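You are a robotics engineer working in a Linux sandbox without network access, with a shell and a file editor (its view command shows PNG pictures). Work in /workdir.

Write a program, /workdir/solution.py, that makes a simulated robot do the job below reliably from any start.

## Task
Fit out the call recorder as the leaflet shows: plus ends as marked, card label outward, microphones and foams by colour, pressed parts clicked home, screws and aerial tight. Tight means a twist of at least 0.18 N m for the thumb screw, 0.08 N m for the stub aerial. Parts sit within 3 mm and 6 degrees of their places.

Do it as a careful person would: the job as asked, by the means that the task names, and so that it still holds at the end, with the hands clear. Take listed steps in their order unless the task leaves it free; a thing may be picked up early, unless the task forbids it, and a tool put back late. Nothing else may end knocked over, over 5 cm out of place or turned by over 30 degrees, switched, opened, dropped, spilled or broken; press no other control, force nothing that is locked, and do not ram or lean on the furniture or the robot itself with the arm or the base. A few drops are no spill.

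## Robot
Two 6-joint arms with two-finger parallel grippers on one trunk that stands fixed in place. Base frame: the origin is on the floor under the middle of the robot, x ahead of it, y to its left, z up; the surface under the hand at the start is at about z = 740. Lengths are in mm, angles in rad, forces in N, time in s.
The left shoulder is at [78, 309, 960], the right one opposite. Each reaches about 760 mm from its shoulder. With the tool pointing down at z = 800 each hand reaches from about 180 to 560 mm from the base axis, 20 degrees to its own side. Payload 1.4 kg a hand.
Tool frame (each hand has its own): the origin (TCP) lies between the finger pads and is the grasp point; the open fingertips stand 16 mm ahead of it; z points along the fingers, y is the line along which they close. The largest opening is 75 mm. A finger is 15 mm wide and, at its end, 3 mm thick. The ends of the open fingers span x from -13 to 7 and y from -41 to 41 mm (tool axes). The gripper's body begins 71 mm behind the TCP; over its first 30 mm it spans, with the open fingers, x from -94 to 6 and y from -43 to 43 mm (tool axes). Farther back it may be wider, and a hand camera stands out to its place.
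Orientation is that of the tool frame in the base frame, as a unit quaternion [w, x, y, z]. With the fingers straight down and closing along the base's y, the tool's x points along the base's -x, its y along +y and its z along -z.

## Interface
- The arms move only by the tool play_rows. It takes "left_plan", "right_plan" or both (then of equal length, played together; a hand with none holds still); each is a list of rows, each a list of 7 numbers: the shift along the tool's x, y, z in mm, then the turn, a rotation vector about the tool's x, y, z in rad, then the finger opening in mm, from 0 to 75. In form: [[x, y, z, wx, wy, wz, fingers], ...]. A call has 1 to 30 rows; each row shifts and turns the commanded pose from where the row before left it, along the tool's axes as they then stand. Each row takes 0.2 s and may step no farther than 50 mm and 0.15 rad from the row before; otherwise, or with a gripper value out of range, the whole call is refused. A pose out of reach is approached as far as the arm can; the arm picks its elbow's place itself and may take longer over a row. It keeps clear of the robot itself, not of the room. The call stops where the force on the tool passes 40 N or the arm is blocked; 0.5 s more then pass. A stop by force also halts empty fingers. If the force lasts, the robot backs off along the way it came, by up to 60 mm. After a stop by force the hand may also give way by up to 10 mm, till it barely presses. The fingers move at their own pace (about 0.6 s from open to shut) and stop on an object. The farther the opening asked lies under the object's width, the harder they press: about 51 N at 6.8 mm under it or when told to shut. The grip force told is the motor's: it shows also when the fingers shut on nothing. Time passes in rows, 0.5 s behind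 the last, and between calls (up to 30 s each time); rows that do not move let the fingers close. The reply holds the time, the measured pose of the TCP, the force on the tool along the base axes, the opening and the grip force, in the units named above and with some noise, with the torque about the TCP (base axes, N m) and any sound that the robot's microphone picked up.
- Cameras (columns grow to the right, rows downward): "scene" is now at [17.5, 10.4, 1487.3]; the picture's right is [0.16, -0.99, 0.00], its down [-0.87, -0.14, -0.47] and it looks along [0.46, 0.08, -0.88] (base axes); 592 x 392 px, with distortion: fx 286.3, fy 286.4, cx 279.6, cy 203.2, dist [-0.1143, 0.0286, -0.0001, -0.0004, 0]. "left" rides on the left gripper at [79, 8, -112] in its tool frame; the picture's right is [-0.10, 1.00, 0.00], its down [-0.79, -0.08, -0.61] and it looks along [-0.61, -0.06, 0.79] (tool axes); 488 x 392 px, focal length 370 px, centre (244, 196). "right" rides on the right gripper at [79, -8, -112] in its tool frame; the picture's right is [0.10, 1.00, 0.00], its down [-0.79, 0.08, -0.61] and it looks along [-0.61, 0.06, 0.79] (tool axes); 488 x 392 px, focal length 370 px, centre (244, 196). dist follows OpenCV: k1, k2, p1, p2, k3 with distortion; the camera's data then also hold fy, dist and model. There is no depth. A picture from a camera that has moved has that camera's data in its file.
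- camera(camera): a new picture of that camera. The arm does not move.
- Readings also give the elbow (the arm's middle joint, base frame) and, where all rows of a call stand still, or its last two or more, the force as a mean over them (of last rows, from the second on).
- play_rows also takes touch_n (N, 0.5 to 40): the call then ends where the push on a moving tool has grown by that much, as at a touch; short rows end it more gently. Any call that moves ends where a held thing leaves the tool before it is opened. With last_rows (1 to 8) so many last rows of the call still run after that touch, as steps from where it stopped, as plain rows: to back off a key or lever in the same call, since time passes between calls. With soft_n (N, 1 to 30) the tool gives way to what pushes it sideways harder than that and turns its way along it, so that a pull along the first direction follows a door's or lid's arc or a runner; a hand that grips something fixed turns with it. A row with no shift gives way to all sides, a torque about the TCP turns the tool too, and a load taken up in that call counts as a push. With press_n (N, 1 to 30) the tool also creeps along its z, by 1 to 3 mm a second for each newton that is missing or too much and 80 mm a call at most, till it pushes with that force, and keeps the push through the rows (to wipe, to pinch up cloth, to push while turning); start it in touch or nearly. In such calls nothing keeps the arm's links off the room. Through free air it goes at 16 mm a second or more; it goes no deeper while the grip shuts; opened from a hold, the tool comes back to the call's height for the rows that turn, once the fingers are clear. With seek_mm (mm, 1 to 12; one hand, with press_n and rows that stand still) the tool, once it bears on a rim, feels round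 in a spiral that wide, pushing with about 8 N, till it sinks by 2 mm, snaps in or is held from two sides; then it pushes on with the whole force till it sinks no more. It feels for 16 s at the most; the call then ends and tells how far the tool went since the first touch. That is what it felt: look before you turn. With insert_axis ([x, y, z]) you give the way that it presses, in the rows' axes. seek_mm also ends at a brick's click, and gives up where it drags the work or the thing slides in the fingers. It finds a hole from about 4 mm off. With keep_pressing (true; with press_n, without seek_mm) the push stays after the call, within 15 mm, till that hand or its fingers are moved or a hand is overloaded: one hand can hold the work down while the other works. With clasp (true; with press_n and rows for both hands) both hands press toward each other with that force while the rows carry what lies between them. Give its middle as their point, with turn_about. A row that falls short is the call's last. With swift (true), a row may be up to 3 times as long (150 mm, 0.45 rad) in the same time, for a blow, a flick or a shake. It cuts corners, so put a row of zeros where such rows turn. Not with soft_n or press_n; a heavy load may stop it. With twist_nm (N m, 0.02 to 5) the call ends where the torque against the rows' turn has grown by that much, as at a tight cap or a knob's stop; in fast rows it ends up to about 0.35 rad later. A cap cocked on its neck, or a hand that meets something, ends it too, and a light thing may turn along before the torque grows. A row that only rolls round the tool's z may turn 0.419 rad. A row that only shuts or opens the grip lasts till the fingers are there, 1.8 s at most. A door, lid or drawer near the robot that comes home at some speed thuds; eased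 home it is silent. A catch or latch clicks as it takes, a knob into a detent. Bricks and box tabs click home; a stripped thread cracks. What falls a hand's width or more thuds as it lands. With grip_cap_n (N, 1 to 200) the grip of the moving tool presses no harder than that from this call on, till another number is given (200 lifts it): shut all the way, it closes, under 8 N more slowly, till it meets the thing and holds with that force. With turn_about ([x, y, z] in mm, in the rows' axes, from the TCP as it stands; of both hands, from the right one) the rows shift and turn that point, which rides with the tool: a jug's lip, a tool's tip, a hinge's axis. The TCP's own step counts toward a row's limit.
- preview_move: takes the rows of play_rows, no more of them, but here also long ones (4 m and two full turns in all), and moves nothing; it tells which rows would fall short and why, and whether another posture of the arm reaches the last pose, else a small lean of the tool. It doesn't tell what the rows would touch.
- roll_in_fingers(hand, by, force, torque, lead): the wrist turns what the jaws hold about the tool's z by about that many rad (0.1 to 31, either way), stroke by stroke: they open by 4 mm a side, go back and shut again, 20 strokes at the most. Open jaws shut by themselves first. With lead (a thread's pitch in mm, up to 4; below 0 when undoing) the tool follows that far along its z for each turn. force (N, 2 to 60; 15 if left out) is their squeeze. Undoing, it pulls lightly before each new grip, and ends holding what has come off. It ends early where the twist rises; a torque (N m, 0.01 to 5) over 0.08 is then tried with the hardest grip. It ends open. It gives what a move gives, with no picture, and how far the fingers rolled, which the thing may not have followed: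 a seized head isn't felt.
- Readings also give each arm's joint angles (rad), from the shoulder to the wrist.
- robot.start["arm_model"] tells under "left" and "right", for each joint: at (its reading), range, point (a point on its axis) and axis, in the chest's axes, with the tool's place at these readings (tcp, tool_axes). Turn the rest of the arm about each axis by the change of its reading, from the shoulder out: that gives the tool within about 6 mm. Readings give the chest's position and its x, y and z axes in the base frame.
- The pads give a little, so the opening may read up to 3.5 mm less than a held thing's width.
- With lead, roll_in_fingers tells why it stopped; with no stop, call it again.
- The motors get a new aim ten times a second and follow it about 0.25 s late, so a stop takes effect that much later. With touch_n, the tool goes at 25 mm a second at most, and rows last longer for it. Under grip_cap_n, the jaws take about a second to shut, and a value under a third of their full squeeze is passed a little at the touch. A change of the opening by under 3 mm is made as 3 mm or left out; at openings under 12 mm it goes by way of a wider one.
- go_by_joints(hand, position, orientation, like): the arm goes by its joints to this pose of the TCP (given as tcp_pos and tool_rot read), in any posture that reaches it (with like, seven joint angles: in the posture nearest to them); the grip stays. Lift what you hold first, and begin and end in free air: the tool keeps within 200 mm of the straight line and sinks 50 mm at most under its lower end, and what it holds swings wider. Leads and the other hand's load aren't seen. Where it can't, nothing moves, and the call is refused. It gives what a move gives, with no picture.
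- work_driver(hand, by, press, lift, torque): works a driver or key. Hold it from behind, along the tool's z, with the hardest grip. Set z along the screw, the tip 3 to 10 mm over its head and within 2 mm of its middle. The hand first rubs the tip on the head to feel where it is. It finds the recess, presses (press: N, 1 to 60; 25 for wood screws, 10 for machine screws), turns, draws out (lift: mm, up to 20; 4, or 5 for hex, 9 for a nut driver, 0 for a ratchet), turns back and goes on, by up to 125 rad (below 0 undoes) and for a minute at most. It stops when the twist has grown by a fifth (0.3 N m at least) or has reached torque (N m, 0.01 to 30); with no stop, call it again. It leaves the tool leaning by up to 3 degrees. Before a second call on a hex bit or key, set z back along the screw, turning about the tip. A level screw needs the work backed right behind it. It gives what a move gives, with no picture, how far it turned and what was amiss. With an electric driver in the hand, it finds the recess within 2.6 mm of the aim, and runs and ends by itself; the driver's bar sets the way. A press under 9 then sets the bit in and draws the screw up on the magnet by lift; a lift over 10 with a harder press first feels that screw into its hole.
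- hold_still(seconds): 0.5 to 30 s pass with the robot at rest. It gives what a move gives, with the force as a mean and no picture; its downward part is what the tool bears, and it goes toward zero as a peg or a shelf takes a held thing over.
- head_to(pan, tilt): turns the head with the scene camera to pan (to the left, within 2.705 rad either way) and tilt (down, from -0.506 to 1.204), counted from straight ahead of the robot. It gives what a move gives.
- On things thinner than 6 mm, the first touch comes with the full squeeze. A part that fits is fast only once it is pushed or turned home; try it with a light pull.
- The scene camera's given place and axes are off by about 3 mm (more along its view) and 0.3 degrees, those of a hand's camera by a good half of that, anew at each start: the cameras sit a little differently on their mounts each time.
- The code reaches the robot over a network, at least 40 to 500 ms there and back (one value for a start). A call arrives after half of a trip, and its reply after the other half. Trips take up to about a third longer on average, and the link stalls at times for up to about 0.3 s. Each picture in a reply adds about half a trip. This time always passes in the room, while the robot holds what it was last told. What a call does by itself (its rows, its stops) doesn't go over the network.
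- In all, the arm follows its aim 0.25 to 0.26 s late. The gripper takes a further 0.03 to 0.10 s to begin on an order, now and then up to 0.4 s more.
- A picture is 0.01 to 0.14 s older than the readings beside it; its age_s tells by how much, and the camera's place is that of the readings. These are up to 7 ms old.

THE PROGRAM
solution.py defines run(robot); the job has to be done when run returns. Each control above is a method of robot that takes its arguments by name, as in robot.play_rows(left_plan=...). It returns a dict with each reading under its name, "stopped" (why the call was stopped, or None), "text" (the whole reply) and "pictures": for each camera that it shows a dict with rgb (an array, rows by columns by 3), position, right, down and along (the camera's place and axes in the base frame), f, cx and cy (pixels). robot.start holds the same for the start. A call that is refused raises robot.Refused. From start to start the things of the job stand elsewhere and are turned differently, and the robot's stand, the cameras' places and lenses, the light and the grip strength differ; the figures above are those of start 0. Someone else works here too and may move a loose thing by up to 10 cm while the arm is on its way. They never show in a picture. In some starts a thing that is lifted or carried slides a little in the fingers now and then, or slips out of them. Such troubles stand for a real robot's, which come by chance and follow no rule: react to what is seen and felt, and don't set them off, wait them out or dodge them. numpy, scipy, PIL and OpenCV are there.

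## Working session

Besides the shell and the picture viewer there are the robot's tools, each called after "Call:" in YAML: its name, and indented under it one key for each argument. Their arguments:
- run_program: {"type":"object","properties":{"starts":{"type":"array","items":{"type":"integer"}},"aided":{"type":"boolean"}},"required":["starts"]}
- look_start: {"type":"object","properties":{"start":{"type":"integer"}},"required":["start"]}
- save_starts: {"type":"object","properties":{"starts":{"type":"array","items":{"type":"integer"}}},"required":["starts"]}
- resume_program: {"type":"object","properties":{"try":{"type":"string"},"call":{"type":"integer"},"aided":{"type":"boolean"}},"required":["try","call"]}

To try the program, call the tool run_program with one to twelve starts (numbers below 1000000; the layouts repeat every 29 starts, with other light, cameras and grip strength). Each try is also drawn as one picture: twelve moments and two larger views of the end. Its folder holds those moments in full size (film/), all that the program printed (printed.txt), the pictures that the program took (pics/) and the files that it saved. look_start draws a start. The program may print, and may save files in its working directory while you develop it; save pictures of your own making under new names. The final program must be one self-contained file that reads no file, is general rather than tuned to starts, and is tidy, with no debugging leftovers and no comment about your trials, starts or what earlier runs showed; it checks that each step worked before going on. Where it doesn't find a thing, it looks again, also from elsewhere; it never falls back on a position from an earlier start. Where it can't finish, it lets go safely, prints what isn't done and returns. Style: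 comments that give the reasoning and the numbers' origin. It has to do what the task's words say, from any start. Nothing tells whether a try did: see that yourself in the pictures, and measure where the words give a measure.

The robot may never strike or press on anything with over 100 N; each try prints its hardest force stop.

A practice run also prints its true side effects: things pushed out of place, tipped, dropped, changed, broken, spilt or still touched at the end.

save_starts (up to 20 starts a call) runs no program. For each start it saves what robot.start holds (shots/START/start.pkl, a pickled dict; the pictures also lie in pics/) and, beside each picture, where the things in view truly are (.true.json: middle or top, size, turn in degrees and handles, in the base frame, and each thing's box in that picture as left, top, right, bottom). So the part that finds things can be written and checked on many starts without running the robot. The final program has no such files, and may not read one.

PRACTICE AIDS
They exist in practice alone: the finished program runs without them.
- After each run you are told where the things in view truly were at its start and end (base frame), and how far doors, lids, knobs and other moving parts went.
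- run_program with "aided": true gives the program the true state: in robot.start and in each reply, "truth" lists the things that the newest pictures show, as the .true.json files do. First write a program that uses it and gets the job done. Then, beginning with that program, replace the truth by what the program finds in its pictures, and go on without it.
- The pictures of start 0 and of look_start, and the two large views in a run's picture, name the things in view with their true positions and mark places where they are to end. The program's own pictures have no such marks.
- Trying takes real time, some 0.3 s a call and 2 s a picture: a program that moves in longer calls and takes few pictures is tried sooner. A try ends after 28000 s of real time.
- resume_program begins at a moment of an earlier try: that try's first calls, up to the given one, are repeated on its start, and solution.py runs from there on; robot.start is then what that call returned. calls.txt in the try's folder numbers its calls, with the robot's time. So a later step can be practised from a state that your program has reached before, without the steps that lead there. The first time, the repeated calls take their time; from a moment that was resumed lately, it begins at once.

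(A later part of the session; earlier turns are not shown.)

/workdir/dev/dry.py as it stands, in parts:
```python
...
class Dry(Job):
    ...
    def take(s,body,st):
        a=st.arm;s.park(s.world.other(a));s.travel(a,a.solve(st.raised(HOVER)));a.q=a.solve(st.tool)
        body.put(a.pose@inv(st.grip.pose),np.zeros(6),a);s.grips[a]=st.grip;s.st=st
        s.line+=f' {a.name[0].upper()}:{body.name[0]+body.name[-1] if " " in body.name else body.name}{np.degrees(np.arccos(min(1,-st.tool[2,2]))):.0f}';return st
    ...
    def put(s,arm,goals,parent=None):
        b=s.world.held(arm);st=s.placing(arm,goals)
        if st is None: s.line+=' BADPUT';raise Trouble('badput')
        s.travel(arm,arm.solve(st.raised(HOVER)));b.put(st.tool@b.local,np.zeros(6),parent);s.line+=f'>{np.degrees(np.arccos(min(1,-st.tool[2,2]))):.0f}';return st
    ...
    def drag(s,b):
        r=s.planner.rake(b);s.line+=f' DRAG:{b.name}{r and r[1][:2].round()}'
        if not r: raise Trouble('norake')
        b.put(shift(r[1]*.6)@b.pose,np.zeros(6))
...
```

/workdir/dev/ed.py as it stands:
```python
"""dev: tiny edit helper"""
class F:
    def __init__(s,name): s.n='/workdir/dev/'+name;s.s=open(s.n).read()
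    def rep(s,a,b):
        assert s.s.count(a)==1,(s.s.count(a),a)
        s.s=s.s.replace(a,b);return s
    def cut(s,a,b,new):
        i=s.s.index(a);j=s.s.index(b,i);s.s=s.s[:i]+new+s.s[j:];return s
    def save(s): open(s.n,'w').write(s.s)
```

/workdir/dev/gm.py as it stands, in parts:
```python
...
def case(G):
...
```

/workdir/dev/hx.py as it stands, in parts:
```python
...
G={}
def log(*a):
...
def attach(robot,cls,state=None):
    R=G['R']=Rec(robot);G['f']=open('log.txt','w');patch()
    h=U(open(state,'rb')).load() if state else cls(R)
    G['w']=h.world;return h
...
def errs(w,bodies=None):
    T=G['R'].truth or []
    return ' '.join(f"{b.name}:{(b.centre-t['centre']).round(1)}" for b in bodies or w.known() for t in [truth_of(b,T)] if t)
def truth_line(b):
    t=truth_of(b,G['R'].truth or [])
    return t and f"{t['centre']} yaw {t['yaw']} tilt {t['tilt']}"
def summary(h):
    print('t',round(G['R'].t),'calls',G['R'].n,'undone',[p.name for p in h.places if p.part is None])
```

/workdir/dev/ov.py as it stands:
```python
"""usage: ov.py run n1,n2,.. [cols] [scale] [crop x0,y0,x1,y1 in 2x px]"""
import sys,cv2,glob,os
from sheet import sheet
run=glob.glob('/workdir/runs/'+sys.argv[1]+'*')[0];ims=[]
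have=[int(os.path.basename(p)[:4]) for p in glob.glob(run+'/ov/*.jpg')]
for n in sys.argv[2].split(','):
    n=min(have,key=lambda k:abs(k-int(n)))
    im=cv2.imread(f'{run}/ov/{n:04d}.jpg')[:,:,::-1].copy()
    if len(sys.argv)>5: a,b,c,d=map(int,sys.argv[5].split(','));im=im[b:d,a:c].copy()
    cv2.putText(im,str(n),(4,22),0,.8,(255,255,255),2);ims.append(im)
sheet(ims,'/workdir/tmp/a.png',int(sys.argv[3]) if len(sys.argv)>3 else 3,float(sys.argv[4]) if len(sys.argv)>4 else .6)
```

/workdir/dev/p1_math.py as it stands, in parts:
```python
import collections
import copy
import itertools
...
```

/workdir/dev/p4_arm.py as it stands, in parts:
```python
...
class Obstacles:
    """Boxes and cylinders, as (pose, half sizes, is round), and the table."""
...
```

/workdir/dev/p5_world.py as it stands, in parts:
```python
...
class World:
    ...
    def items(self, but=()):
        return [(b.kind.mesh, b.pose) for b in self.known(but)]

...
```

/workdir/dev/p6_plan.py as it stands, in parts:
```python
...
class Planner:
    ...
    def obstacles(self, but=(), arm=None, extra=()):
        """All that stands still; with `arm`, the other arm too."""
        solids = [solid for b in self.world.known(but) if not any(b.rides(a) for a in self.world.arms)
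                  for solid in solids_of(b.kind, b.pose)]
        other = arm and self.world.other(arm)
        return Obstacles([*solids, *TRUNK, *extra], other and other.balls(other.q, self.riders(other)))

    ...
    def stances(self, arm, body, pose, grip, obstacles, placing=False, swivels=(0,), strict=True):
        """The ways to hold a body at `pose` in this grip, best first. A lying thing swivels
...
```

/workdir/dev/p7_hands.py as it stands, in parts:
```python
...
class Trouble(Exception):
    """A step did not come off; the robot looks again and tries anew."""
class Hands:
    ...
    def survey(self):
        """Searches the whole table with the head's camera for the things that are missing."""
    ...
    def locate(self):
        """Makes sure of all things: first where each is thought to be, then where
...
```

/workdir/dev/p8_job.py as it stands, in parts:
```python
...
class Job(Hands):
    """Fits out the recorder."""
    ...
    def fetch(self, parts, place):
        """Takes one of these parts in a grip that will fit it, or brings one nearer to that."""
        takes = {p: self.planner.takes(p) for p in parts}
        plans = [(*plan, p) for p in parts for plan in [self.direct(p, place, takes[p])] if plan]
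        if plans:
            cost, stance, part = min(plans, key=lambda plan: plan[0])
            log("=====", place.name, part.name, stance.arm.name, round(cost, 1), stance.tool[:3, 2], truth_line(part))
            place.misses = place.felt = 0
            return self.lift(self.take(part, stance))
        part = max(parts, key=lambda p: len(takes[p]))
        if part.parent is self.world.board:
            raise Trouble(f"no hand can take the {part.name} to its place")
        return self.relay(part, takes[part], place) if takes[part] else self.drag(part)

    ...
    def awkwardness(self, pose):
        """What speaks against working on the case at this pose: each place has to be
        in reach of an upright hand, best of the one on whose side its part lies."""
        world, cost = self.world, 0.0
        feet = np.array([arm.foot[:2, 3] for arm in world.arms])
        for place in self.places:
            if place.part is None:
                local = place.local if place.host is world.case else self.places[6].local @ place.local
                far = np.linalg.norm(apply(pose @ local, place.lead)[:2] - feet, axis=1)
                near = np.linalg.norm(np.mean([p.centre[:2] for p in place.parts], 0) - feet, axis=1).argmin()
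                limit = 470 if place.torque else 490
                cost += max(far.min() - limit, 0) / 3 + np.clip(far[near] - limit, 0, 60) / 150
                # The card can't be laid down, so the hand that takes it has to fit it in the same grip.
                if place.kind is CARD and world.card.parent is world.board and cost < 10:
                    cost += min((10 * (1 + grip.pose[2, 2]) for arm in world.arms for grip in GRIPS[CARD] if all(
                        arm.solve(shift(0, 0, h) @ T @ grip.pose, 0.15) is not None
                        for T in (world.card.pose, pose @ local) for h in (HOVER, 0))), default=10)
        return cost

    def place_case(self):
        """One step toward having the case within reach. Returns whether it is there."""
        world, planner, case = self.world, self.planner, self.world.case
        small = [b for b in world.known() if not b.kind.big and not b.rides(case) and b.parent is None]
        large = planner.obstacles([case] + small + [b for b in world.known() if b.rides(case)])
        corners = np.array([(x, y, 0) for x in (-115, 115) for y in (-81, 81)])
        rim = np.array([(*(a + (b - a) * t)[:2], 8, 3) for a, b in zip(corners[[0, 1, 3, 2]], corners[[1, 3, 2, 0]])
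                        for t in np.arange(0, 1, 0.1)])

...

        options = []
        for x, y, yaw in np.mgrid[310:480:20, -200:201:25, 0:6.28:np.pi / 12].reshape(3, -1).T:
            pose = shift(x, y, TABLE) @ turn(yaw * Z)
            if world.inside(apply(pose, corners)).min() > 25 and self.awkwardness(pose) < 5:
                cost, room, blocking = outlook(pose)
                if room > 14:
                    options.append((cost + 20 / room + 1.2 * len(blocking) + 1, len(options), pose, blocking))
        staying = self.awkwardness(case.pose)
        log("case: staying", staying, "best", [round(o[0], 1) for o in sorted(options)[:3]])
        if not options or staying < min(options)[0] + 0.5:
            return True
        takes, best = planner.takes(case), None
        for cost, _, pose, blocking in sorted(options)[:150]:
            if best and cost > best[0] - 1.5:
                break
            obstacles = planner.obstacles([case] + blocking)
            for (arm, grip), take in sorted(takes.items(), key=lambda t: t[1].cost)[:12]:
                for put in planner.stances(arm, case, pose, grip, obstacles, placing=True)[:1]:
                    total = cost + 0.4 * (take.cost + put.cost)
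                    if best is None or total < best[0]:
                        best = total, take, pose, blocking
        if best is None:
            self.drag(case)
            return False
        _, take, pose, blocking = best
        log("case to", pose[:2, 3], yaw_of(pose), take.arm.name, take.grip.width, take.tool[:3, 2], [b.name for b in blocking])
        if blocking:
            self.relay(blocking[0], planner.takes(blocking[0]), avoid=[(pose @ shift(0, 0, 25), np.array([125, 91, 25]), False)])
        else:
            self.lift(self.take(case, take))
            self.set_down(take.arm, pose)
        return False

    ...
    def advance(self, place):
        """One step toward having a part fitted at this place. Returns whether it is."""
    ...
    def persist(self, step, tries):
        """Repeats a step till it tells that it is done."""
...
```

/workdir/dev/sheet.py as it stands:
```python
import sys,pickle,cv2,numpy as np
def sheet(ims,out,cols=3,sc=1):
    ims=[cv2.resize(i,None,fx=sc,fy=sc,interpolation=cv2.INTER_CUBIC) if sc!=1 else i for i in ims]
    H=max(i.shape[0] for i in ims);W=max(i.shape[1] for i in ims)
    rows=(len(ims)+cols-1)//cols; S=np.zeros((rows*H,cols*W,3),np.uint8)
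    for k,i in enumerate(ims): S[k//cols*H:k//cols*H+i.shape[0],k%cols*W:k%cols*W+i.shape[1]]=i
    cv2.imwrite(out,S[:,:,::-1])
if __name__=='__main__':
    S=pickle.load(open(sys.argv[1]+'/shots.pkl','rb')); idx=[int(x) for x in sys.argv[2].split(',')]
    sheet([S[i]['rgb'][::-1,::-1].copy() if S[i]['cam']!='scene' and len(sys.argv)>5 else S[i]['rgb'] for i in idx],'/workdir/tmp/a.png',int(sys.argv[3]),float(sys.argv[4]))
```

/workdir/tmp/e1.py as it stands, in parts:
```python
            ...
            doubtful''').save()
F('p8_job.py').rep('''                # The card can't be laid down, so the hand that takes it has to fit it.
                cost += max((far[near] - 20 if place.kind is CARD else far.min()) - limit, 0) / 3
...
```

```bash
cd /workdir/dev; cat > ../tmp/e2.py <<'E'
from ed import F
F('p1_math.py').rep('import collections\n','').save()
F('p8_job.py').cut('''                # The card can't be laid down, so the hand that takes it has to fit it in the same grip.
''','''    def place_case''','''        return cost

    def card_cost(self, pose, takes):
        """The card can't be laid down, so with the case at this pose one of its `takes` has to fit it."""
        goal, trunk = pose @ self.places[4].local, Obstacles(TRUNK)
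        return min((0.4 * (take.cost + put.cost) - 2 for (arm, grip), take in takes.items() for put in
                    self.planner.stances(arm, self.world.card, goal, grip, trunk, placing=True)), default=20 * bool(takes))

''').cut('''        staying = self.awkwardness(case.pose)
''','''            obstacles = planner.obstacles([case] + blocking)''','''        cards = planner.takes(world.card) if world.card.parent is world.board else {}
        staying = self.awkwardness(case.pose) + self.card_cost(case.pose, cards)
        log("case: staying", staying, "best", [round(o[0], 1) for o in sorted(options)[:3]])
        if not options or staying < min(options)[0] + 1:
            return True
        takes, best = planner.takes(case), None
        for cost, _, pose, blocking in sorted(options)[:200]:
            if best and cost > best[0] - 1.5:
                break
            cost += self.card_cost(pose, cards)
''').rep('''        if best is None:
            self.drag(case)
            return False
''','''        if staying < (best[0] - 1.5 if best else 8):
            return True
        if best is None:
            self.drag(case)
            return False
''').rep('''        if part.parent is self.world.board:
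            raise Trouble(f"no hand can take the {part.name} to its place")
        return self.relay''','''        if part.parent is self.world.board:
            return self.place_case()
        return self.relay''').save()
E
PYTHONPATH=. python ../tmp/e2.py; (python dry.py 38 41 > ../tmp/d1.txt 2>&1 &  python dry.py 54 32 > ../tmp/d2.txt 2>&1; wait); cat ../tmp/d1.txt ../tmp/d2.txt; grep -n "board" p*.py | cut -c1-150
```

```text
The recorder is fitted out.
38: R:case15>15(T) L:c20>0 L:c115>0 L:c421>15 DRAG:cell 3[-97.  26.] L:c345>0(T) R:c30>0 L:card0>0 L:drier0>0 L:lid40>40(T) L:lid0>0 R:s225>65(turn16) L:s10>0(T) L:s135>55(turn16) R:aerial0>0(turn6) R:re36>36(T) R:re29>65 R:ye15>15 R:rm0>0 R:ym0>0 | case [310.   0.] 90 57 s
The recorder is fitted out.
41: R:c40>0(T) L:c30>0(T) R:case0>0(T) R:c40>0 R:c30>0 L:c115>15 R:c240>40(T) R:c20>0 L:card15>15 L:drier0>0 L:lid40>40(T) L:lid15>15 R:s20>0(turn16) R:s10>0(turn12) R:aerial0>0(turn16) R:re15>16(T) L:re39>55 R:ye29>65 R:rm0>0 R:ym0>0 | case [ 350. -125.] 180 74 s
The recorder is fitted out.
54: R:case0>0(T) L:c330>30 L:c130>30(T) R:c10>0 L:c245>0(T) R:c20>0 DRAG:cell 4[-97. -26.] R:c445>0(T) R:c40>0 L:card30>30 R:drier0>0 R:lid40>40(T) R:lid0>0 R:s20>0(turn16) R:s10>0(turn16) R:aerial0>0(turn16) R:re36>36(T) L:re29>65 R:ye29>65 R:rm0>0 R:ym0>0 | case [ 310. -175.] -90 63 s
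The recorder is fitted out.
32: L:c40>0(T) R:case40>40(T) L:c20>0 L:c40>0 L:c30>0 L:c145>0(T) R:c10>0 L:card15>15 L:drier15>15 L:lid40>40(T) L:lid15>15 R:s225>65(turn12) R:s120>20(T) L:s135>55(turn16) R:aerial0>0(turn16) R:re16>4(T) L:re29>65 R:ye15>15 R:rm0>0 R:ym15>15 | case [350. -25.] 0 65 s
p2_models.py:19:HOLDER = shift(-78, -35, 8.6)       # where the card stands on the board
p2_models.py:146:# The board has sixteen pegs and, at x = -78, the card's holder.
p5_world.py:22:        self.board, self.block = self.add("board", BOARD), self.add("block", BLOCK)
p7_hands.py:94:        if world.card.unseen is None and world.board.known:
p7_hands.py:95:            # The card is too small for this camera, but its holder is at one end of the board.
p7_hands.py:98:            world.board.local = max((world.board.pose @ turn(a * Z) for a in FLIPS), key=lambda T: clues.weigh(
p7_hands.py:100:            world.card.put(world.board.pose @ HOLDER, np.r_[1, 1, 0.5, 0.02, 0.02, 0.02], world.board)
p8_job.py:135:        if part.parent is self.world.board:
p8_job.py:181:        cards = planner.takes(world.card) if world.card.parent is world.board else {}
```

```bash
cd /workdir/dev; cat > ../tmp/e3.py <<'E'
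from ed import F
F('p8_job.py').rep('''        if part.parent is self.world.board:
''','''        if part is self.world.card:
''').rep('''if world.card.parent is world.board else {}''','''if world.card.known and not world.card.fitted else {}''').save()
E
PYTHONPATH=. python ../tmp/e3.py; cat > ../solution.py <<'E'
import sys; sys.path.insert(0,'/workdir/dev')
from hx import *
def run(robot):
    h=attach(robot,Job);w=h.world
    h.survey();log('survey',errs(w))
    h.persist(lambda: h.locate() or h.place_case(), 10)
    log('located',errs(w))
    for place in h.places[-4:]:
        if 'foam' in place.name:
            h.dent=3.5 if 'red' in place.name else 6
            def peek(s,arm,p=place): G['R'].camera(camera=arm.name);return truth_line(p.parts[0])
            Job.peek=peek
        h.persist(lambda: h.advance(place), 6)
    h.persist(h.tidy,2);summary(h)
E
```

```text
(no output)
```

Call:
run_program:
  starts: [30,43,45,55]
  aided: true

```text
start 30: the program ran to its end; ended at 1122 s after 556 calls; force stops 0; side effects: rec foam on the floor; rec foam on the floor; picture: runs/019_start30/film.png
truly, at the start (base frame, mm): recorder case middle [422.0, 4.0, 764.0], turned -72.0 degrees; drier canister middle [492.0, 211.0, 764.0], turned 74.0 degrees; recorder lid middle [683.0, 143.0, 760.0], turned 98.0 degrees; recorder cell middle [349.0, 271.0, 753.0], turned 112.0 degrees; recorder cell middle [401.0, 369.0, 753.0], turned 142.0 degrees; recorder cell middle [472.0, 404.0, 758.0], turned 110.0 degrees; recorder cell middle [613.0, -18.0, 753.0], turned 174.0 degrees; memory card middle [484.0, 351.0, 765.0], turned -88.0 degrees; thumb screw middle [435.0, -328.0, 770.0], turned -65.0 degrees; thumb screw middle [460.0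, -383.0, 770.0], turned -65.0 degrees; stub aerial middle [510.0, -343.0, 804.0], turned -65.0 degrees; red microphone middle [636.0, -117.0, 750.0], turned -36.0 degrees; yellow microphone middle [598.0, -176.0, 750.0], turned 13.0 degrees; red foam windshield middle [382.0, -220.0, 790.0], turned -65.0 degrees; yellow foam windshield middle [407.0, -275.0, 790.0], turned -65.0 degrees; drilled block middle [450.0, -288.0, 759.0], turned -65.0 degrees
truly, at the end (base frame, mm): recorder case middle [312.0, 4.0, 764.0], turned 89.0 degrees; drier canister middle [492.0, 211.0, 764.0], turned 74.0 degrees; recorder lid middle [683.0, 143.0, 760.0], turned 98.0 degrees; recorder cell middle [349.0, 271.0, 753.0], turned 112.0 degrees; recorder cell middle [401.0, 369.0, 753.0], turned 142.0 degrees; recorder cell middle [472.0, 404.0, 758.0], turned 110.0 degrees; recorder cell middle [613.0, -18.0, 753.0], turned 174.0 degrees; memory card middle [484.0, 351.0, 765.0], turned -88.0 degrees; thumb screw middle [435.0, -328.0, 770.0], turned -65.0 degrees; thumb screw middle [460.0, -383.0, 770.0], turned -65.0 degrees; stub aerial middle [510.0, -343.0, 804.0], turned -65.0 degrees; red microphone middle [250.0, -80.0, 801.0], turned -98.0 degrees; yellow microphone middle [253.0, 90.0, 801.0], turned 84.0 degrees; red foam windshield middle [417.0, -1168.0, 16.0], turned 131.0 degrees
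t 1122 calls 556 undone ['cell', 'cell', 'cell', 'cell', 'card', 'drier', 'lid', 'thumb screw', 'thumb screw', 'aerial', 'red foam', 'yellow foam']

start 43: the program ran to its end; ended at 931 s after 501 calls; force stops 0; side effects: none; picture: runs/019_start43/film.png
truly, at the start (base frame, mm): recorder case middle [629.0, -104.0, 764.0], turned -115.0 degrees; drier canister middle [536.0, 172.0, 764.0], turned -19.0 degrees; recorder lid middle [665.0, 196.0, 760.0], turned -104.0 degrees; recorder cell middle [352.0, -38.0, 753.0], turned 53.0 degrees; recorder cell middle [318.0, 176.0, 753.0], turned 5.0 degrees; recorder cell middle [404.0, -112.0, 753.0], turned -40.0 degrees; recorder cell middle [344.0, 225.0, 753.0], turned 170.0 degrees; memory card middle [439.0, 241.0, 765.0], turned -92.0 degrees; thumb screw middle [246.0, -327.0, 753.0], turned -125.0 degrees; thumb screw middle [387.0, -479.0, 752.0], turned 162.0 degrees; stub aerial middle [500.0, -455.0, 804.0], turned -84.0 degrees; red microphone middle [580.0, -296.0, 750.0], turned -121.0 degrees; yellow microphone middle [544.0, -411.0, 750.0], turned 2.0 degrees; red foam windshield middle [418.0, -298.0, 790.0], turned -84.0 degrees; yellow foam windshield middle [424.0, -358.0, 790.0], turned -84.0 degrees; cell board middle [472.0, 162.0, 750.0], turned -92.0 degrees
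truly, at the end (base frame, mm): recorder case middle [353.0, -57.0, 764.0], turned -180.0 degrees; drier canister middle [536.0, 172.0, 764.0], turned -19.0 degrees; recorder lid middle [665.0, 196.0, 760.0], turned -104.0 degrees; recorder cell middle [319.0, 82.0, 753.0], turned 135.0 degrees; recorder cell middle [318.0, 176.0, 753.0], turned 5.0 degrees; recorder cell middle [354.0, 124.0, 753.0], turned -45.0 degrees; recorder cell middle [344.0, 225.0, 753.0], turned 170.0 degrees; memory card middle [439.0, 241.0, 765.0], turned -92.0 degrees; thumb screw middle [246.0, -327.0, 753.0], turned -125.0 degrees; thumb screw middle [387.0, -479.0, 752.0], turned 162.0 degrees; stub aerial middle [500.0, -455.0, 804.0], turned -84.0 degrees; yellow microphone middle [268.0, -117.0, 801.0], turned -119.0 degrees; red foam windshield middle [438.0, -117.0, 829.0], turned -42.0 degrees; yellow foam windshield middle [181.0, -109.0, 756.0], turned -95.0 degrees
t 931 calls 501 undone ['cell', 'cell', 'cell', 'cell', 'card', 'drier', 'lid', 'thumb screw', 'thumb screw', 'aerial', 'red foam', 'yellow foam']

start 45: the program ran to its end; ended at 600 s after 279 calls; force stops 0; side effects: none; picture: runs/019_start45/film.png
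truly, at the start (base frame, mm): recorder case middle [528.0, -6.0, 764.0], turned -89.0 degrees; drier canister middle [575.0, 297.0, 764.0], turned 158.0 degrees; recorder lid middle [723.0, 128.0, 760.0], turned 99.0 degrees; recorder cell middle [387.0, -57.0, 753.0], turned -79.0 degrees; recorder cell middle [406.0, 303.0, 753.0], turned -73.0 degrees; recorder cell middle [481.0, 451.0, 753.0], turned -169.0 degrees; recorder cell middle [679.0, 298.0, 753.0], turned -150.0 degrees; memory card middle [485.0, 371.0, 765.0], turned -92.0 degrees; thumb screw middle [470.0, -310.0, 770.0], turned -92.0 degrees; thumb screw middle [382.0, -355.0, 753.0], turned -178.0 degrees; stub aerial middle [530.0, -358.0, 804.0], turned -92.0 degrees; red microphone middle [615.0, -189.0, 750.0], turned -155.0 degrees; yellow microphone middle [532.0, -253.0, 790.0], turned -92.0 degrees; red foam windshield middle [471.0, -190.0, 790.0], turned -92.0 degrees; yellow foam windshield middle [469.0, -250.0, 790.0], turned -92.0 degrees; cell board middle [517.0, 291.0, 750.0], turned -92.0 degrees
truly, at the end (base frame, mm): recorder case middle [315.0, 121.0, 764.0], turned -90.0 degrees; drier canister middle [575.0, 297.0, 764.0], turned 158.0 degrees; recorder lid middle [723.0, 128.0, 760.0], turned 99.0 degrees; recorder cell middle [387.0, -57.0, 753.0], turned -79.0 degrees; recorder cell middle [406.0, 303.0, 753.0], turned -73.0 degrees; recorder cell middle [481.0, 451.0, 753.0], turned -169.0 degrees; recorder cell middle [679.0, 298.0, 753.0], turned -150.0 degrees; memory card middle [485.0, 371.0, 765.0], turned -92.0 degrees; thumb screw middle [470.0, -310.0, 770.0], turned -92.0 degrees; thumb screw middle [382.0, -355.0, 753.0], turned -178.0 degrees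; stub aerial middle [530.0, -358.0, 804.0], turned -92.0 degrees; red microphone middle [374.0, 207.0, 801.0], turned 171.0 degrees; yellow microphone middle [375.0, 37.0, 801.0], turned -45.0 degrees; red foam windshield middle [327.0, 177.0, 767.0], turned 15.0 degrees; yellow foam windshield middle [336.0, 75.0, 772.0], turned 126.0 degrees
t 600 calls 279 undone ['cell', 'cell', 'cell', 'cell', 'card', 'drier', 'lid', 'thumb screw', 'thumb screw', 'aerial', 'red foam', 'yellow foam']

start 55: the program ran to its end; ended at 767 s after 384 calls; force stops 4, the hardest at 71 N; side effects: rec case is still touched; picture: runs/019_start55/film.png
truly, at the start (base frame, mm): recorder case middle [420.0, -34.0, 764.0], turned -86.0 degrees; drier canister middle [299.0, 176.0, 755.0], turned 40.0 degrees; recorder lid middle [692.0, 275.0, 760.0], turned 89.0 degrees; recorder cell middle [555.0, -7.0, 753.0], turned -3.0 degrees; recorder cell middle [636.0, -81.0, 753.0], turned -173.0 degrees; recorder cell middle [574.0, 293.0, 762.0], turned -131.0 degrees; recorder cell middle [525.0, 411.0, 753.0], turned 21.0 degrees; memory card middle [480.0, 293.0, 765.0], turned -90.0 degrees; thumb screw middle [488.0, -351.0, 770.0], turned -90.0 degrees; thumb screw middle [268.0, -303.0, 753.0], turned 117.0 degrees; stub aerial middle [550.0, -396.0, 804.0], turned -90.0 degrees; red microphone middle [658.0, -211.0, 750.0], turned 118.0 degrees; yellow microphone middle [610.0, -294.0, 750.0], turned -152.0 degrees; red foam windshield middle [485.0, -231.0, 790.0], turned -90.0 degrees; yellow foam windshield middle [485.0, -291.0, 790.0], turned -90.0 degrees; drilled block middle [518.0, -321.0, 759.0], turned -90.0 degrees
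truly, at the end (base frame, mm): recorder case middle [302.0, -50.0, 764.0], turned -88.0 degrees; drier canister middle [299.0, 176.0, 755.0], turned 40.0 degrees; recorder lid middle [692.0, 275.0, 760.0], turned 89.0 degrees; recorder cell middle [555.0, -7.0, 753.0], turned -3.0 degrees; recorder cell middle [636.0, -81.0, 753.0], turned -173.0 degrees; recorder cell middle [574.0, 293.0, 762.0], turned -131.0 degrees; recorder cell middle [525.0, 411.0, 753.0], turned 21.0 degrees; memory card middle [480.0, 293.0, 765.0], turned -90.0 degrees; thumb screw middle [488.0, -351.0, 770.0], turned -90.0 degrees; stub aerial middle [549.0, -396.0, 804.0], turned -90.0 degrees; red microphone middle [359.0, 38.0, 801.0], turned 80.0 degrees; yellow microphone middle [366.0, -132.0, 801.0], turned -110.0 degrees; red foam windshield middle [358.0, 38.0, 830.0], turned -81.0 degrees; yellow foam windshield middle [322.0, -145.0, 766.0], turned 92.0 degrees; drilled block middle [518.0, -321.0, 759.0], turned -90.0 degrees; cell board middle [515.0, 215.0, 750.0], turned -90.0 degrees
t 767 calls 384 undone ['cell', 'cell', 'cell', 'cell', 'card', 'drier', 'lid', 'thumb screw', 'thumb screw', 'aerial', 'red foam', 'yellow foam']
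```

```bash
cd /workdir; for s in 55 43; do echo "=== $s"; sed -n '/advance red foam/,$p' runs/019_start$s/log.txt | grep -v "trim \|     move\|still?\|inspect\|lifted\|advance" | sed 's/np.float64//g' | cut -c1-190 | head -100; done
```

```text
=== 55
[222 446] ===== red foam red foam right 2.4 [ 0.01  0.   -1.  ] [485.0, -231.0, 790.0] yaw -90.0 tilt 0
[225 454] look right [('red foam', 0.78, (0.99))] ov/0225.jpg
[228 457] look right [('red foam', 0.76, (1.0))] ov/0228.jpg
[230 461] at grip 14 [-0.62  0.16  0.99 -0.   -0.   -0.  ]
[231 463]    >> stopped in row 1 (right hand): the held thing left the tool; the commanded pose is now the measured one
[231 463] shut 26.6 1.6
[237 473] look right [('case', 0.68, (0.52)), ('red foam', 0.34, (0.88))] ov/0237.jpg
[241 478] look right [('case', 0.64, (0.48)), ('red foam', 0.0, (0.92))] ov/0241.jpg
[241 478] in hand [ 0.34 -0.69  1.77 -0.01 -0.08  0.02] case:[-1.5  0.5  0.7] red foam:[-0.9  0.8 -2.6]
[243 481] hop [ 0.16 -0.42] -> [ 0.38  0.01 28.15] [-1.1, -1.0, 2.5] [1.57 1.25]
[244 483] glided [ 0.83  0.41 24.89] [1.2, 1.9, 0.2]
[250 490] look right [('case', 0.62, (0.66)), ('red foam', 0.61, (1.0))] ov/0250.jpg
[250 490] check red foam False 0 True [ 3.77 20.04  0.01] [366.0, 30.0, 830.0] yaw 2.0 tilt 0 [306.0, -55.0, 764.0] yaw -90.0 tilt 0
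[250 490] ===== red foam red foam left 2.4 [ 0.17 -0.19 -0.97] [366.0, 30.0, 830.0] yaw 2.0 tilt 0
[256 509] look left [('red foam', 0.77, (1.0))] ov/0256.jpg
[259 513] look left [('red foam', 0.71, (1.0))] ov/0259.jpg
[264 521] at grip 14 [-0.62 -1.02  1.29  0.    0.    0.  ]
[265 522]    >> stopped in row 1 (left hand): the held thing left the tool; the commanded pose is now the measured one
[265 522] shut 26.6 1.7
[269 531] look left [('case', 0.75, (0.1)), ('red foam', 0.0, (0.94))] ov/0269.jpg
[269 531] !! Trying again: the red foam or the case is not where it was
[272 534] look left [('red foam', 0.0, (0.94))] ov/0272.jpg
[272 534] lost red foam
[277 541] ===== red foam red foam left 5.1 [-0.   -0.58 -0.81] [359.0, 36.0, 830.0] yaw 4.0 tilt 0
[280 547] look left [('red foam', 0.0, (1.0))] ov/0280.jpg
[280 547] !! Trying again: the red foam is not where it was
[290 574] astray [ 0.01 -0.02  0.06 -0.01  0.02  0.01]
[294 578] look right [('red foam', 0.0, (0.99))] ov/0294.jpg
[294 578] !! Trying again: the red foam is not where it was
[299 594] lost red foam
[299 594] ===== yellow foam yellow foam right 2.3 [-0.01 -0.05 -1.  ] [485.0, -291.0, 790.0] yaw -90.0 tilt 0
[304 612] look right [('yellow foam', 0.44, (1.0))] ov/0304.jpg
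[307 616] look right [('yellow foam', 0.35, (1.0))] ov/0307.jpg
[309 620] at grip 14 [ 0.44  1.26  0.35 -0.   -0.    0.  ]
[310 621]    >> stopped in row 1 (right hand): the held thing left the tool; the commanded pose is now the measured one
[310 621] shut 25.9 1.8
[314 629] look right [('case', 0.65, (0.68)), ('yellow foam', 0.0, (0.87))] ov/0314.jpg
[314 629] !! Trying again: the yellow foam or the case is not where it was
[318 634] look right [('yellow foam', 0.0, (0.87))] ov/0318.jpg
[318 634] lost yellow foam
[327 646] lost red foam
[330 655] look right [('yellow foam', 0.66, (0.97))] ov/0330.jpg
[330 655] drag yellow foam left -0.82 [-10.   -17.32   0.  ] [-0. -0. -1.] [ 0.96  0.27 -0.  ] [ 6.05 10.48 15.32] [325.0, -90.0, 774.0] yaw 60.0 tilt 58
[333 674] astray [-0.02 -0.02  0.07 -0.05 -0.02 -0.  ]
[340 684]  dragging [ 3.67 13.02 13.82] [0.3, 1.2, 0.1]
[341 685]  dragging [ 2.65 17.09 14.96] [-1.1, 1.0, -1.4]
[342 687]  dragging [-15.27  -1.81   7.98] [-1.6, 3.8, 0.5]
[347 694] look left [('yellow foam', 0.35, (0.91))] ov/0347.jpg
[347 694] dragged True [ -3.18 -14.98   0.53] [325.0, -110.0, 773.0] yaw 50.0 tilt 29
[353 707] look left [('yellow foam', 0.49, (0.73))] ov/0353.jpg
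[353 707] drag yellow foam right -1.47 [-11.39 -42.5    0.  ] [ 0.51  0.39 -0.76] [ 0.6 -0.8 -0. ] [ 8.31 31.    6.06] [325.0, -110.0, 773.0] yaw 50.0 tilt 29
[362 736]  dragging [ 5.36 27.65  2.38] [0.5, 0.4, 1.1]
[363 737]  dragging [ 2.69 24.07 -0.41] [-0.3, -0.4, -0.5]
[364 740]  dragging [-14.85 -19.79  -3.66] [0.1, 1.8, -1.7]
[369 746] look right [('yellow foam', 0.44, (1.0))] ov/0369.jpg
[369 746] dragged True [ -6.91 -41.61  -0.77] [321.0, -146.0, 766.0] yaw 92.0 tilt 0
[370 749]    >> stopped in row 3 (right hand): the force on the tool passed its limit at 40 N (the readings are from after the stop); the commanded pose is now the measured one
[370 749] !! Trying again: stopped in row 3 (right hand): the force on the tool passed its limit at 40 N (the readings are from after the stop); the commanded pose is now the measured one
[374 754]    >> stopped in row 3 (right hand): the force on the tool passed its limit at 56 N (the readings are from after the stop); the commanded pose is now the measured one
[374 754] !! Trying again: stopped in row 3 (right hand): the force on the tool passed its limit at 56 N (the readings are from after the stop); the commanded pose is now the measured one
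[378 759]    >> stopped in row 3 (right hand): the force on the tool passed its limit at 58 N (the readings are from after the stop); the commanded pose is now the measured one
[378 759] !! Trying again: stopped in row 3 (right hand): the force on the tool passed its limit at 58 N (the readings are from after the stop); the commanded pose is now the measured one
[384 767]    >> stopped in row 5 (right hand): the force on the tool passed its limit at 71 N (the readings are from after the stop); the commanded pose is now the measured one
[384 767] !! Trying again: stopped in row 5 (right hand): the force on the tool passed its limit at 71 N (the readings are from after the stop); the commanded pose is now the measured one
=== 43
[271 499] ===== red foam red foam right 2.3 [ 0.01  0.01 -1.  ] [418.0, -298.0, 790.0] yaw -84.0 tilt 0
[274 506] look right [('red foam', 0.0, (1.0))] ov/0274.jpg
[274 506] !! Trying again: the red foam is not where it was
[280 513] lost red foam
[280 513] ===== red foam red foam right 2.3 [ 0.01  0.   -1.  ] [478.0, -309.0, 790.0] yaw -84.0 tilt 0
[283 519] look right [('red foam', 0.85, (0.99))] ov/0283.jpg
[286 522] look right [('red foam', 0.82, (1.0))] ov/0286.jpg
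[292 531] at grip 14 [ 0.52  0.9  -1.15 -0.02 -0.02 -0.02]
[293 532]    >> stopped in row 1 (right hand): the held thing left the tool; the commanded pose is now the measured one
[293 532] shut 25.3 2.5
[297 540] look right [('case', 0.55, (0.71)), ('red foam', 0.37, (0.92))] ov/0297.jpg
[301 544] look right [('case', 0.54, (0.67)), ('red foam', 0.37, (0.92))] ov/0301.jpg
[301 544] in hand [ 0.23 -0.31 -1.46 -0.    0.   -0.  ] case:[ 3.3 -4.5 -0.1] red foam:[ 3.8 -4.3 -2.5]
[302 546] hop [-0.04  0.58] -> [-0.03 -1.02 21.29] [-1.2, -1.2, 0.0] [1.19 1.23]
[303 548] glided [ 2.27  0.7  21.34] [2.6, 2.0, 0.7]
[309 555] look right [('case', 0.55, (0.83)), ('red foam', 0.68, (1.0))] ov/0309.jpg
[309 555] check red foam False 0 True [ 3.06 16.42  0.  ] [438.0, -117.0, 830.0] yaw -42.0 tilt 0 [353.0, -57.0, 764.0] yaw -180.0 tilt 0
[313 566] look right [('red foam', 0.77, (1.0))] ov/0313.jpg
[316 571]    >> heard: snap
[317 571] bear 6.0 [-0.64 -1.13 -1.87] [0.1, -0.9, 7.1] None [438.0, -117.0, 829.0] yaw -42.0 tilt 0
[318 573] tamped 13.34
[322 578] look right [('case', 0.65, (0.22)), ('red foam', 0.77, (1.0))] ov/0322.jpg
[322 578] check red foam False 0 True [ 0.56 10.24  0.  ] [438.0, -117.0, 829.0] yaw -42.0 tilt 0 [353.0, -57.0, 764.0] yaw -180.0 tilt 0
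[325 581] look right [('red foam', 0.77, (1.0))] ov/0325.jpg
[329 586] bear 6.0 [-0.57 -0.34 -0.62] [0.1, -0.4, 10.3] None [438.0, -117.0, 829.0] yaw -42.0 tilt 0
[331 588] bear 12.0 [-0.96 -0.7  -1.49] [0.6, 1.1, 16.0] None [438.0, -117.0, 829.0] yaw -42.0 tilt 0
[333 590] bear 18.0 [-2.79 -1.62 -3.84] [1.3, 0.4, 21.6] None [438.0, -117.0, 829.0] yaw -42.0 tilt 0
[335 592] bear 24.0 [-3.29 -2.11 -5.56] [1.2, -1.1, 27.8] None [438.0, -117.0, 829.0] yaw -42.0 tilt 0
[336 594] tamped 12.84
[340 599] look right [('case', 0.64, (0.23)), ('red foam', 0.77, (1.0))] ov/0340.jpg
[340 599] check red foam False 0 True [ 0.48 10.17  0.  ] [438.0, -117.0, 829.0] yaw -42.0 tilt 0 [353.0, -57.0, 764.0] yaw -180.0 tilt 0
[343 602] look right [('red foam', 0.77, (1.0))] ov/0343.jpg
[347 607] bear 6.0 [-0.52 -0.57 -0.75] [1.2, 0.2, 10.5] None [438.0, -117.0, 829.0] yaw -42.0 tilt 0
[349 609] bear 12.0 [-0.7  -0.91 -1.62] [1.7, 1.2, 16.1] None [438.0, -117.0, 829.0] yaw -42.0 tilt 0
[351 611] bear 18.0 [-2.17 -1.67 -3.33] [1.2, -0.1, 21.8] None [438.0, -117.0, 829.0] yaw -42.0 tilt 0
[353 612] bear 24.0 [-3.06 -2.37 -5.05] [2.3, 0.0, 27.9] None [438.0, -117.0, 829.0] yaw -42.0 tilt 0
[354 614] tamped 12.95
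[358 619] look right [('case', 0.64, (0.22)), ('red foam', 0.76, (1.0))] ov/0358.jpg
[358 619] check red foam False 0 True [0.59 9.85 0.  ] [438.0, -117.0, 829.0] yaw -42.0 tilt 0 [353.0, -57.0, 764.0] yaw -180.0 tilt 0
[358 619] ===== yellow foam yellow foam right 2.3 [-0.03 -0.04 -1.  ] [424.0, -358.0, 790.0] yaw -84.0 tilt 0
[361 628] look right [('yellow foam', 0.47, (1.0))] ov/0361.jpg
[364 631] look right [('yellow foam', 0.46, (1.0))] ov/0364.jpg
[369 638] at grip 14 [-0.73 -0.87  0.69  0.01  0.01 -0.01]
[370 640] shut 26.2 2.4
[374 646] look right [('case', 0.62, (0.72)), ('yellow foam', 0.0, (0.89))] ov/0374.jpg
[374 646] !! Trying again: the yellow foam or the case is not where it was
[378 651] look right [('yellow foam', 0.0, (0.89))] ov/0378.jpg
[378 651] lost yellow foam
[385 664] survey ov/0385.jpg
[389 674] lost yellow foam
[392 682] survey ov/0392.jpg
[396 693] lost yellow foam
[455 839] astray [ 0.   -0.02  0.06 -0.03  0.01 -0.  ]
[472 865] lost yellow foam
[492 917] !! Trying again: there is no place to look from
[494 919] !! Trying again: there is no place to look from
[496 922] !! Trying again: there is no place to look from
[498 924] !! Trying again: there is no place to look from
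```

```bash
cd /workdir; python dev/ov.py 019_start55 237,241,269,314,353,369 3 0.55; sed -n '/^\[353 /,$p' runs/019_start55/log.txt | sed 's/np.float64//g' | cut -c1-170 | head -50; sed -n 362,386p runs/019_start55/calls.txt
```

```text
[353 707] still? [ 0.17  0.16 -0.11 -0.34  0.16 -0.16]
[353 707] look left [('yellow foam', 0.49, (0.73))] ov/0353.jpg
[353 707] drag yellow foam right -1.47 [-11.39 -42.5    0.  ] [ 0.51  0.39 -0.76] [ 0.6 -0.8 -0. ] [ 8.31 31.    6.06] [325.0, -110.0, 773.0] yaw 50.0 tilt 29
[358 731]    trim [  3.01   3.11   2.62  15.35 -13.47   1.43] [0. 0. 0. 0. 0. 0.]
[358 731]      move [4 6] [-20.07   4.26]
[359 732]    trim [ 2.03  2.04  1.44 12.16 -7.57 -1.08] [ 0.    0.    0.   -3.5   0.    0.21]
[359 732]      move [4] [-13.43]
[360 733]    trim [ 0.12 -0.54 -0.85 -0.45  2.11 -1.41] [ 0.    0.    0.   -2.52  0.    0.21]
[362 736]  dragging [ 5.36 27.65  2.38] [0.5, 0.4, 1.1]
[363 737]  dragging [ 2.69 24.07 -0.41] [-0.3, -0.4, -0.5]
[364 740]  dragging [-14.85 -19.79  -3.66] [0.1, 1.8, -1.7]
[369 746] still? [ 0.14  0.03 -0.04  0.09  1.02  0.5 ]
[369 746] look right [('yellow foam', 0.44, (1.0))] ov/0369.jpg
[369 746] dragged True [ -6.91 -41.61  -0.77] [321.0, -146.0, 766.0] yaw 92.0 tilt 0
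[369 746] advance yellow foam
[370 749]    >> stopped in row 3 (right hand): the force on the tool passed its limit at 40 N (the readings are from after the stop); the commanded pose is now the measur
[370 749] !! Trying again: stopped in row 3 (right hand): the force on the tool passed its limit at 40 N (the readings are from after the stop); the commanded pose is now
[373 752] advance yellow foam
[374 754]    >> stopped in row 3 (right hand): the force on the tool passed its limit at 56 N (the readings are from after the stop); the commanded pose is now the measur
[374 754] !! Trying again: stopped in row 3 (right hand): the force on the tool passed its limit at 56 N (the readings are from after the stop); the commanded pose is now
[378 759]    >> stopped in row 3 (right hand): the force on the tool passed its limit at 58 N (the readings are from after the stop); the commanded pose is now the measur
[378 759] !! Trying again: stopped in row 3 (right hand): the force on the tool passed its limit at 58 N (the readings are from after the stop); the commanded pose is now
[384 767]    >> stopped in row 5 (right hand): the force on the tool passed its limit at 71 N (the readings are from after the stop); the commanded pose is now the measur
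[384 767] !! Trying again: stopped in row 5 (right hand): the force on the tool passed its limit at 71 N (the readings are from after the stop); the commanded pose is now
362 735.8 s play_rows
363 736.9 s play_rows
364 740.0 s play_rows
365 741.3 s play_rows
366 743.2 s play_rows
367 744.9 s play_rows
368 745.1 s camera
369 746.4 s hold_still
370 748.9 s play_rows
371 750.1 s hold_still
372 751.3 s hold_still
373 752.2 s play_rows
374 754.2 s play_rows
375 755.4 s hold_still
376 756.5 s hold_still
377 757.5 s play_rows
378 759.4 s play_rows
379 760.5 s hold_still
380 761.8 s hold_still
381 762.6 s play_rows
382 763.9 s hold_still
383 765.1 s hold_still
384 766.6 s play_rows
```

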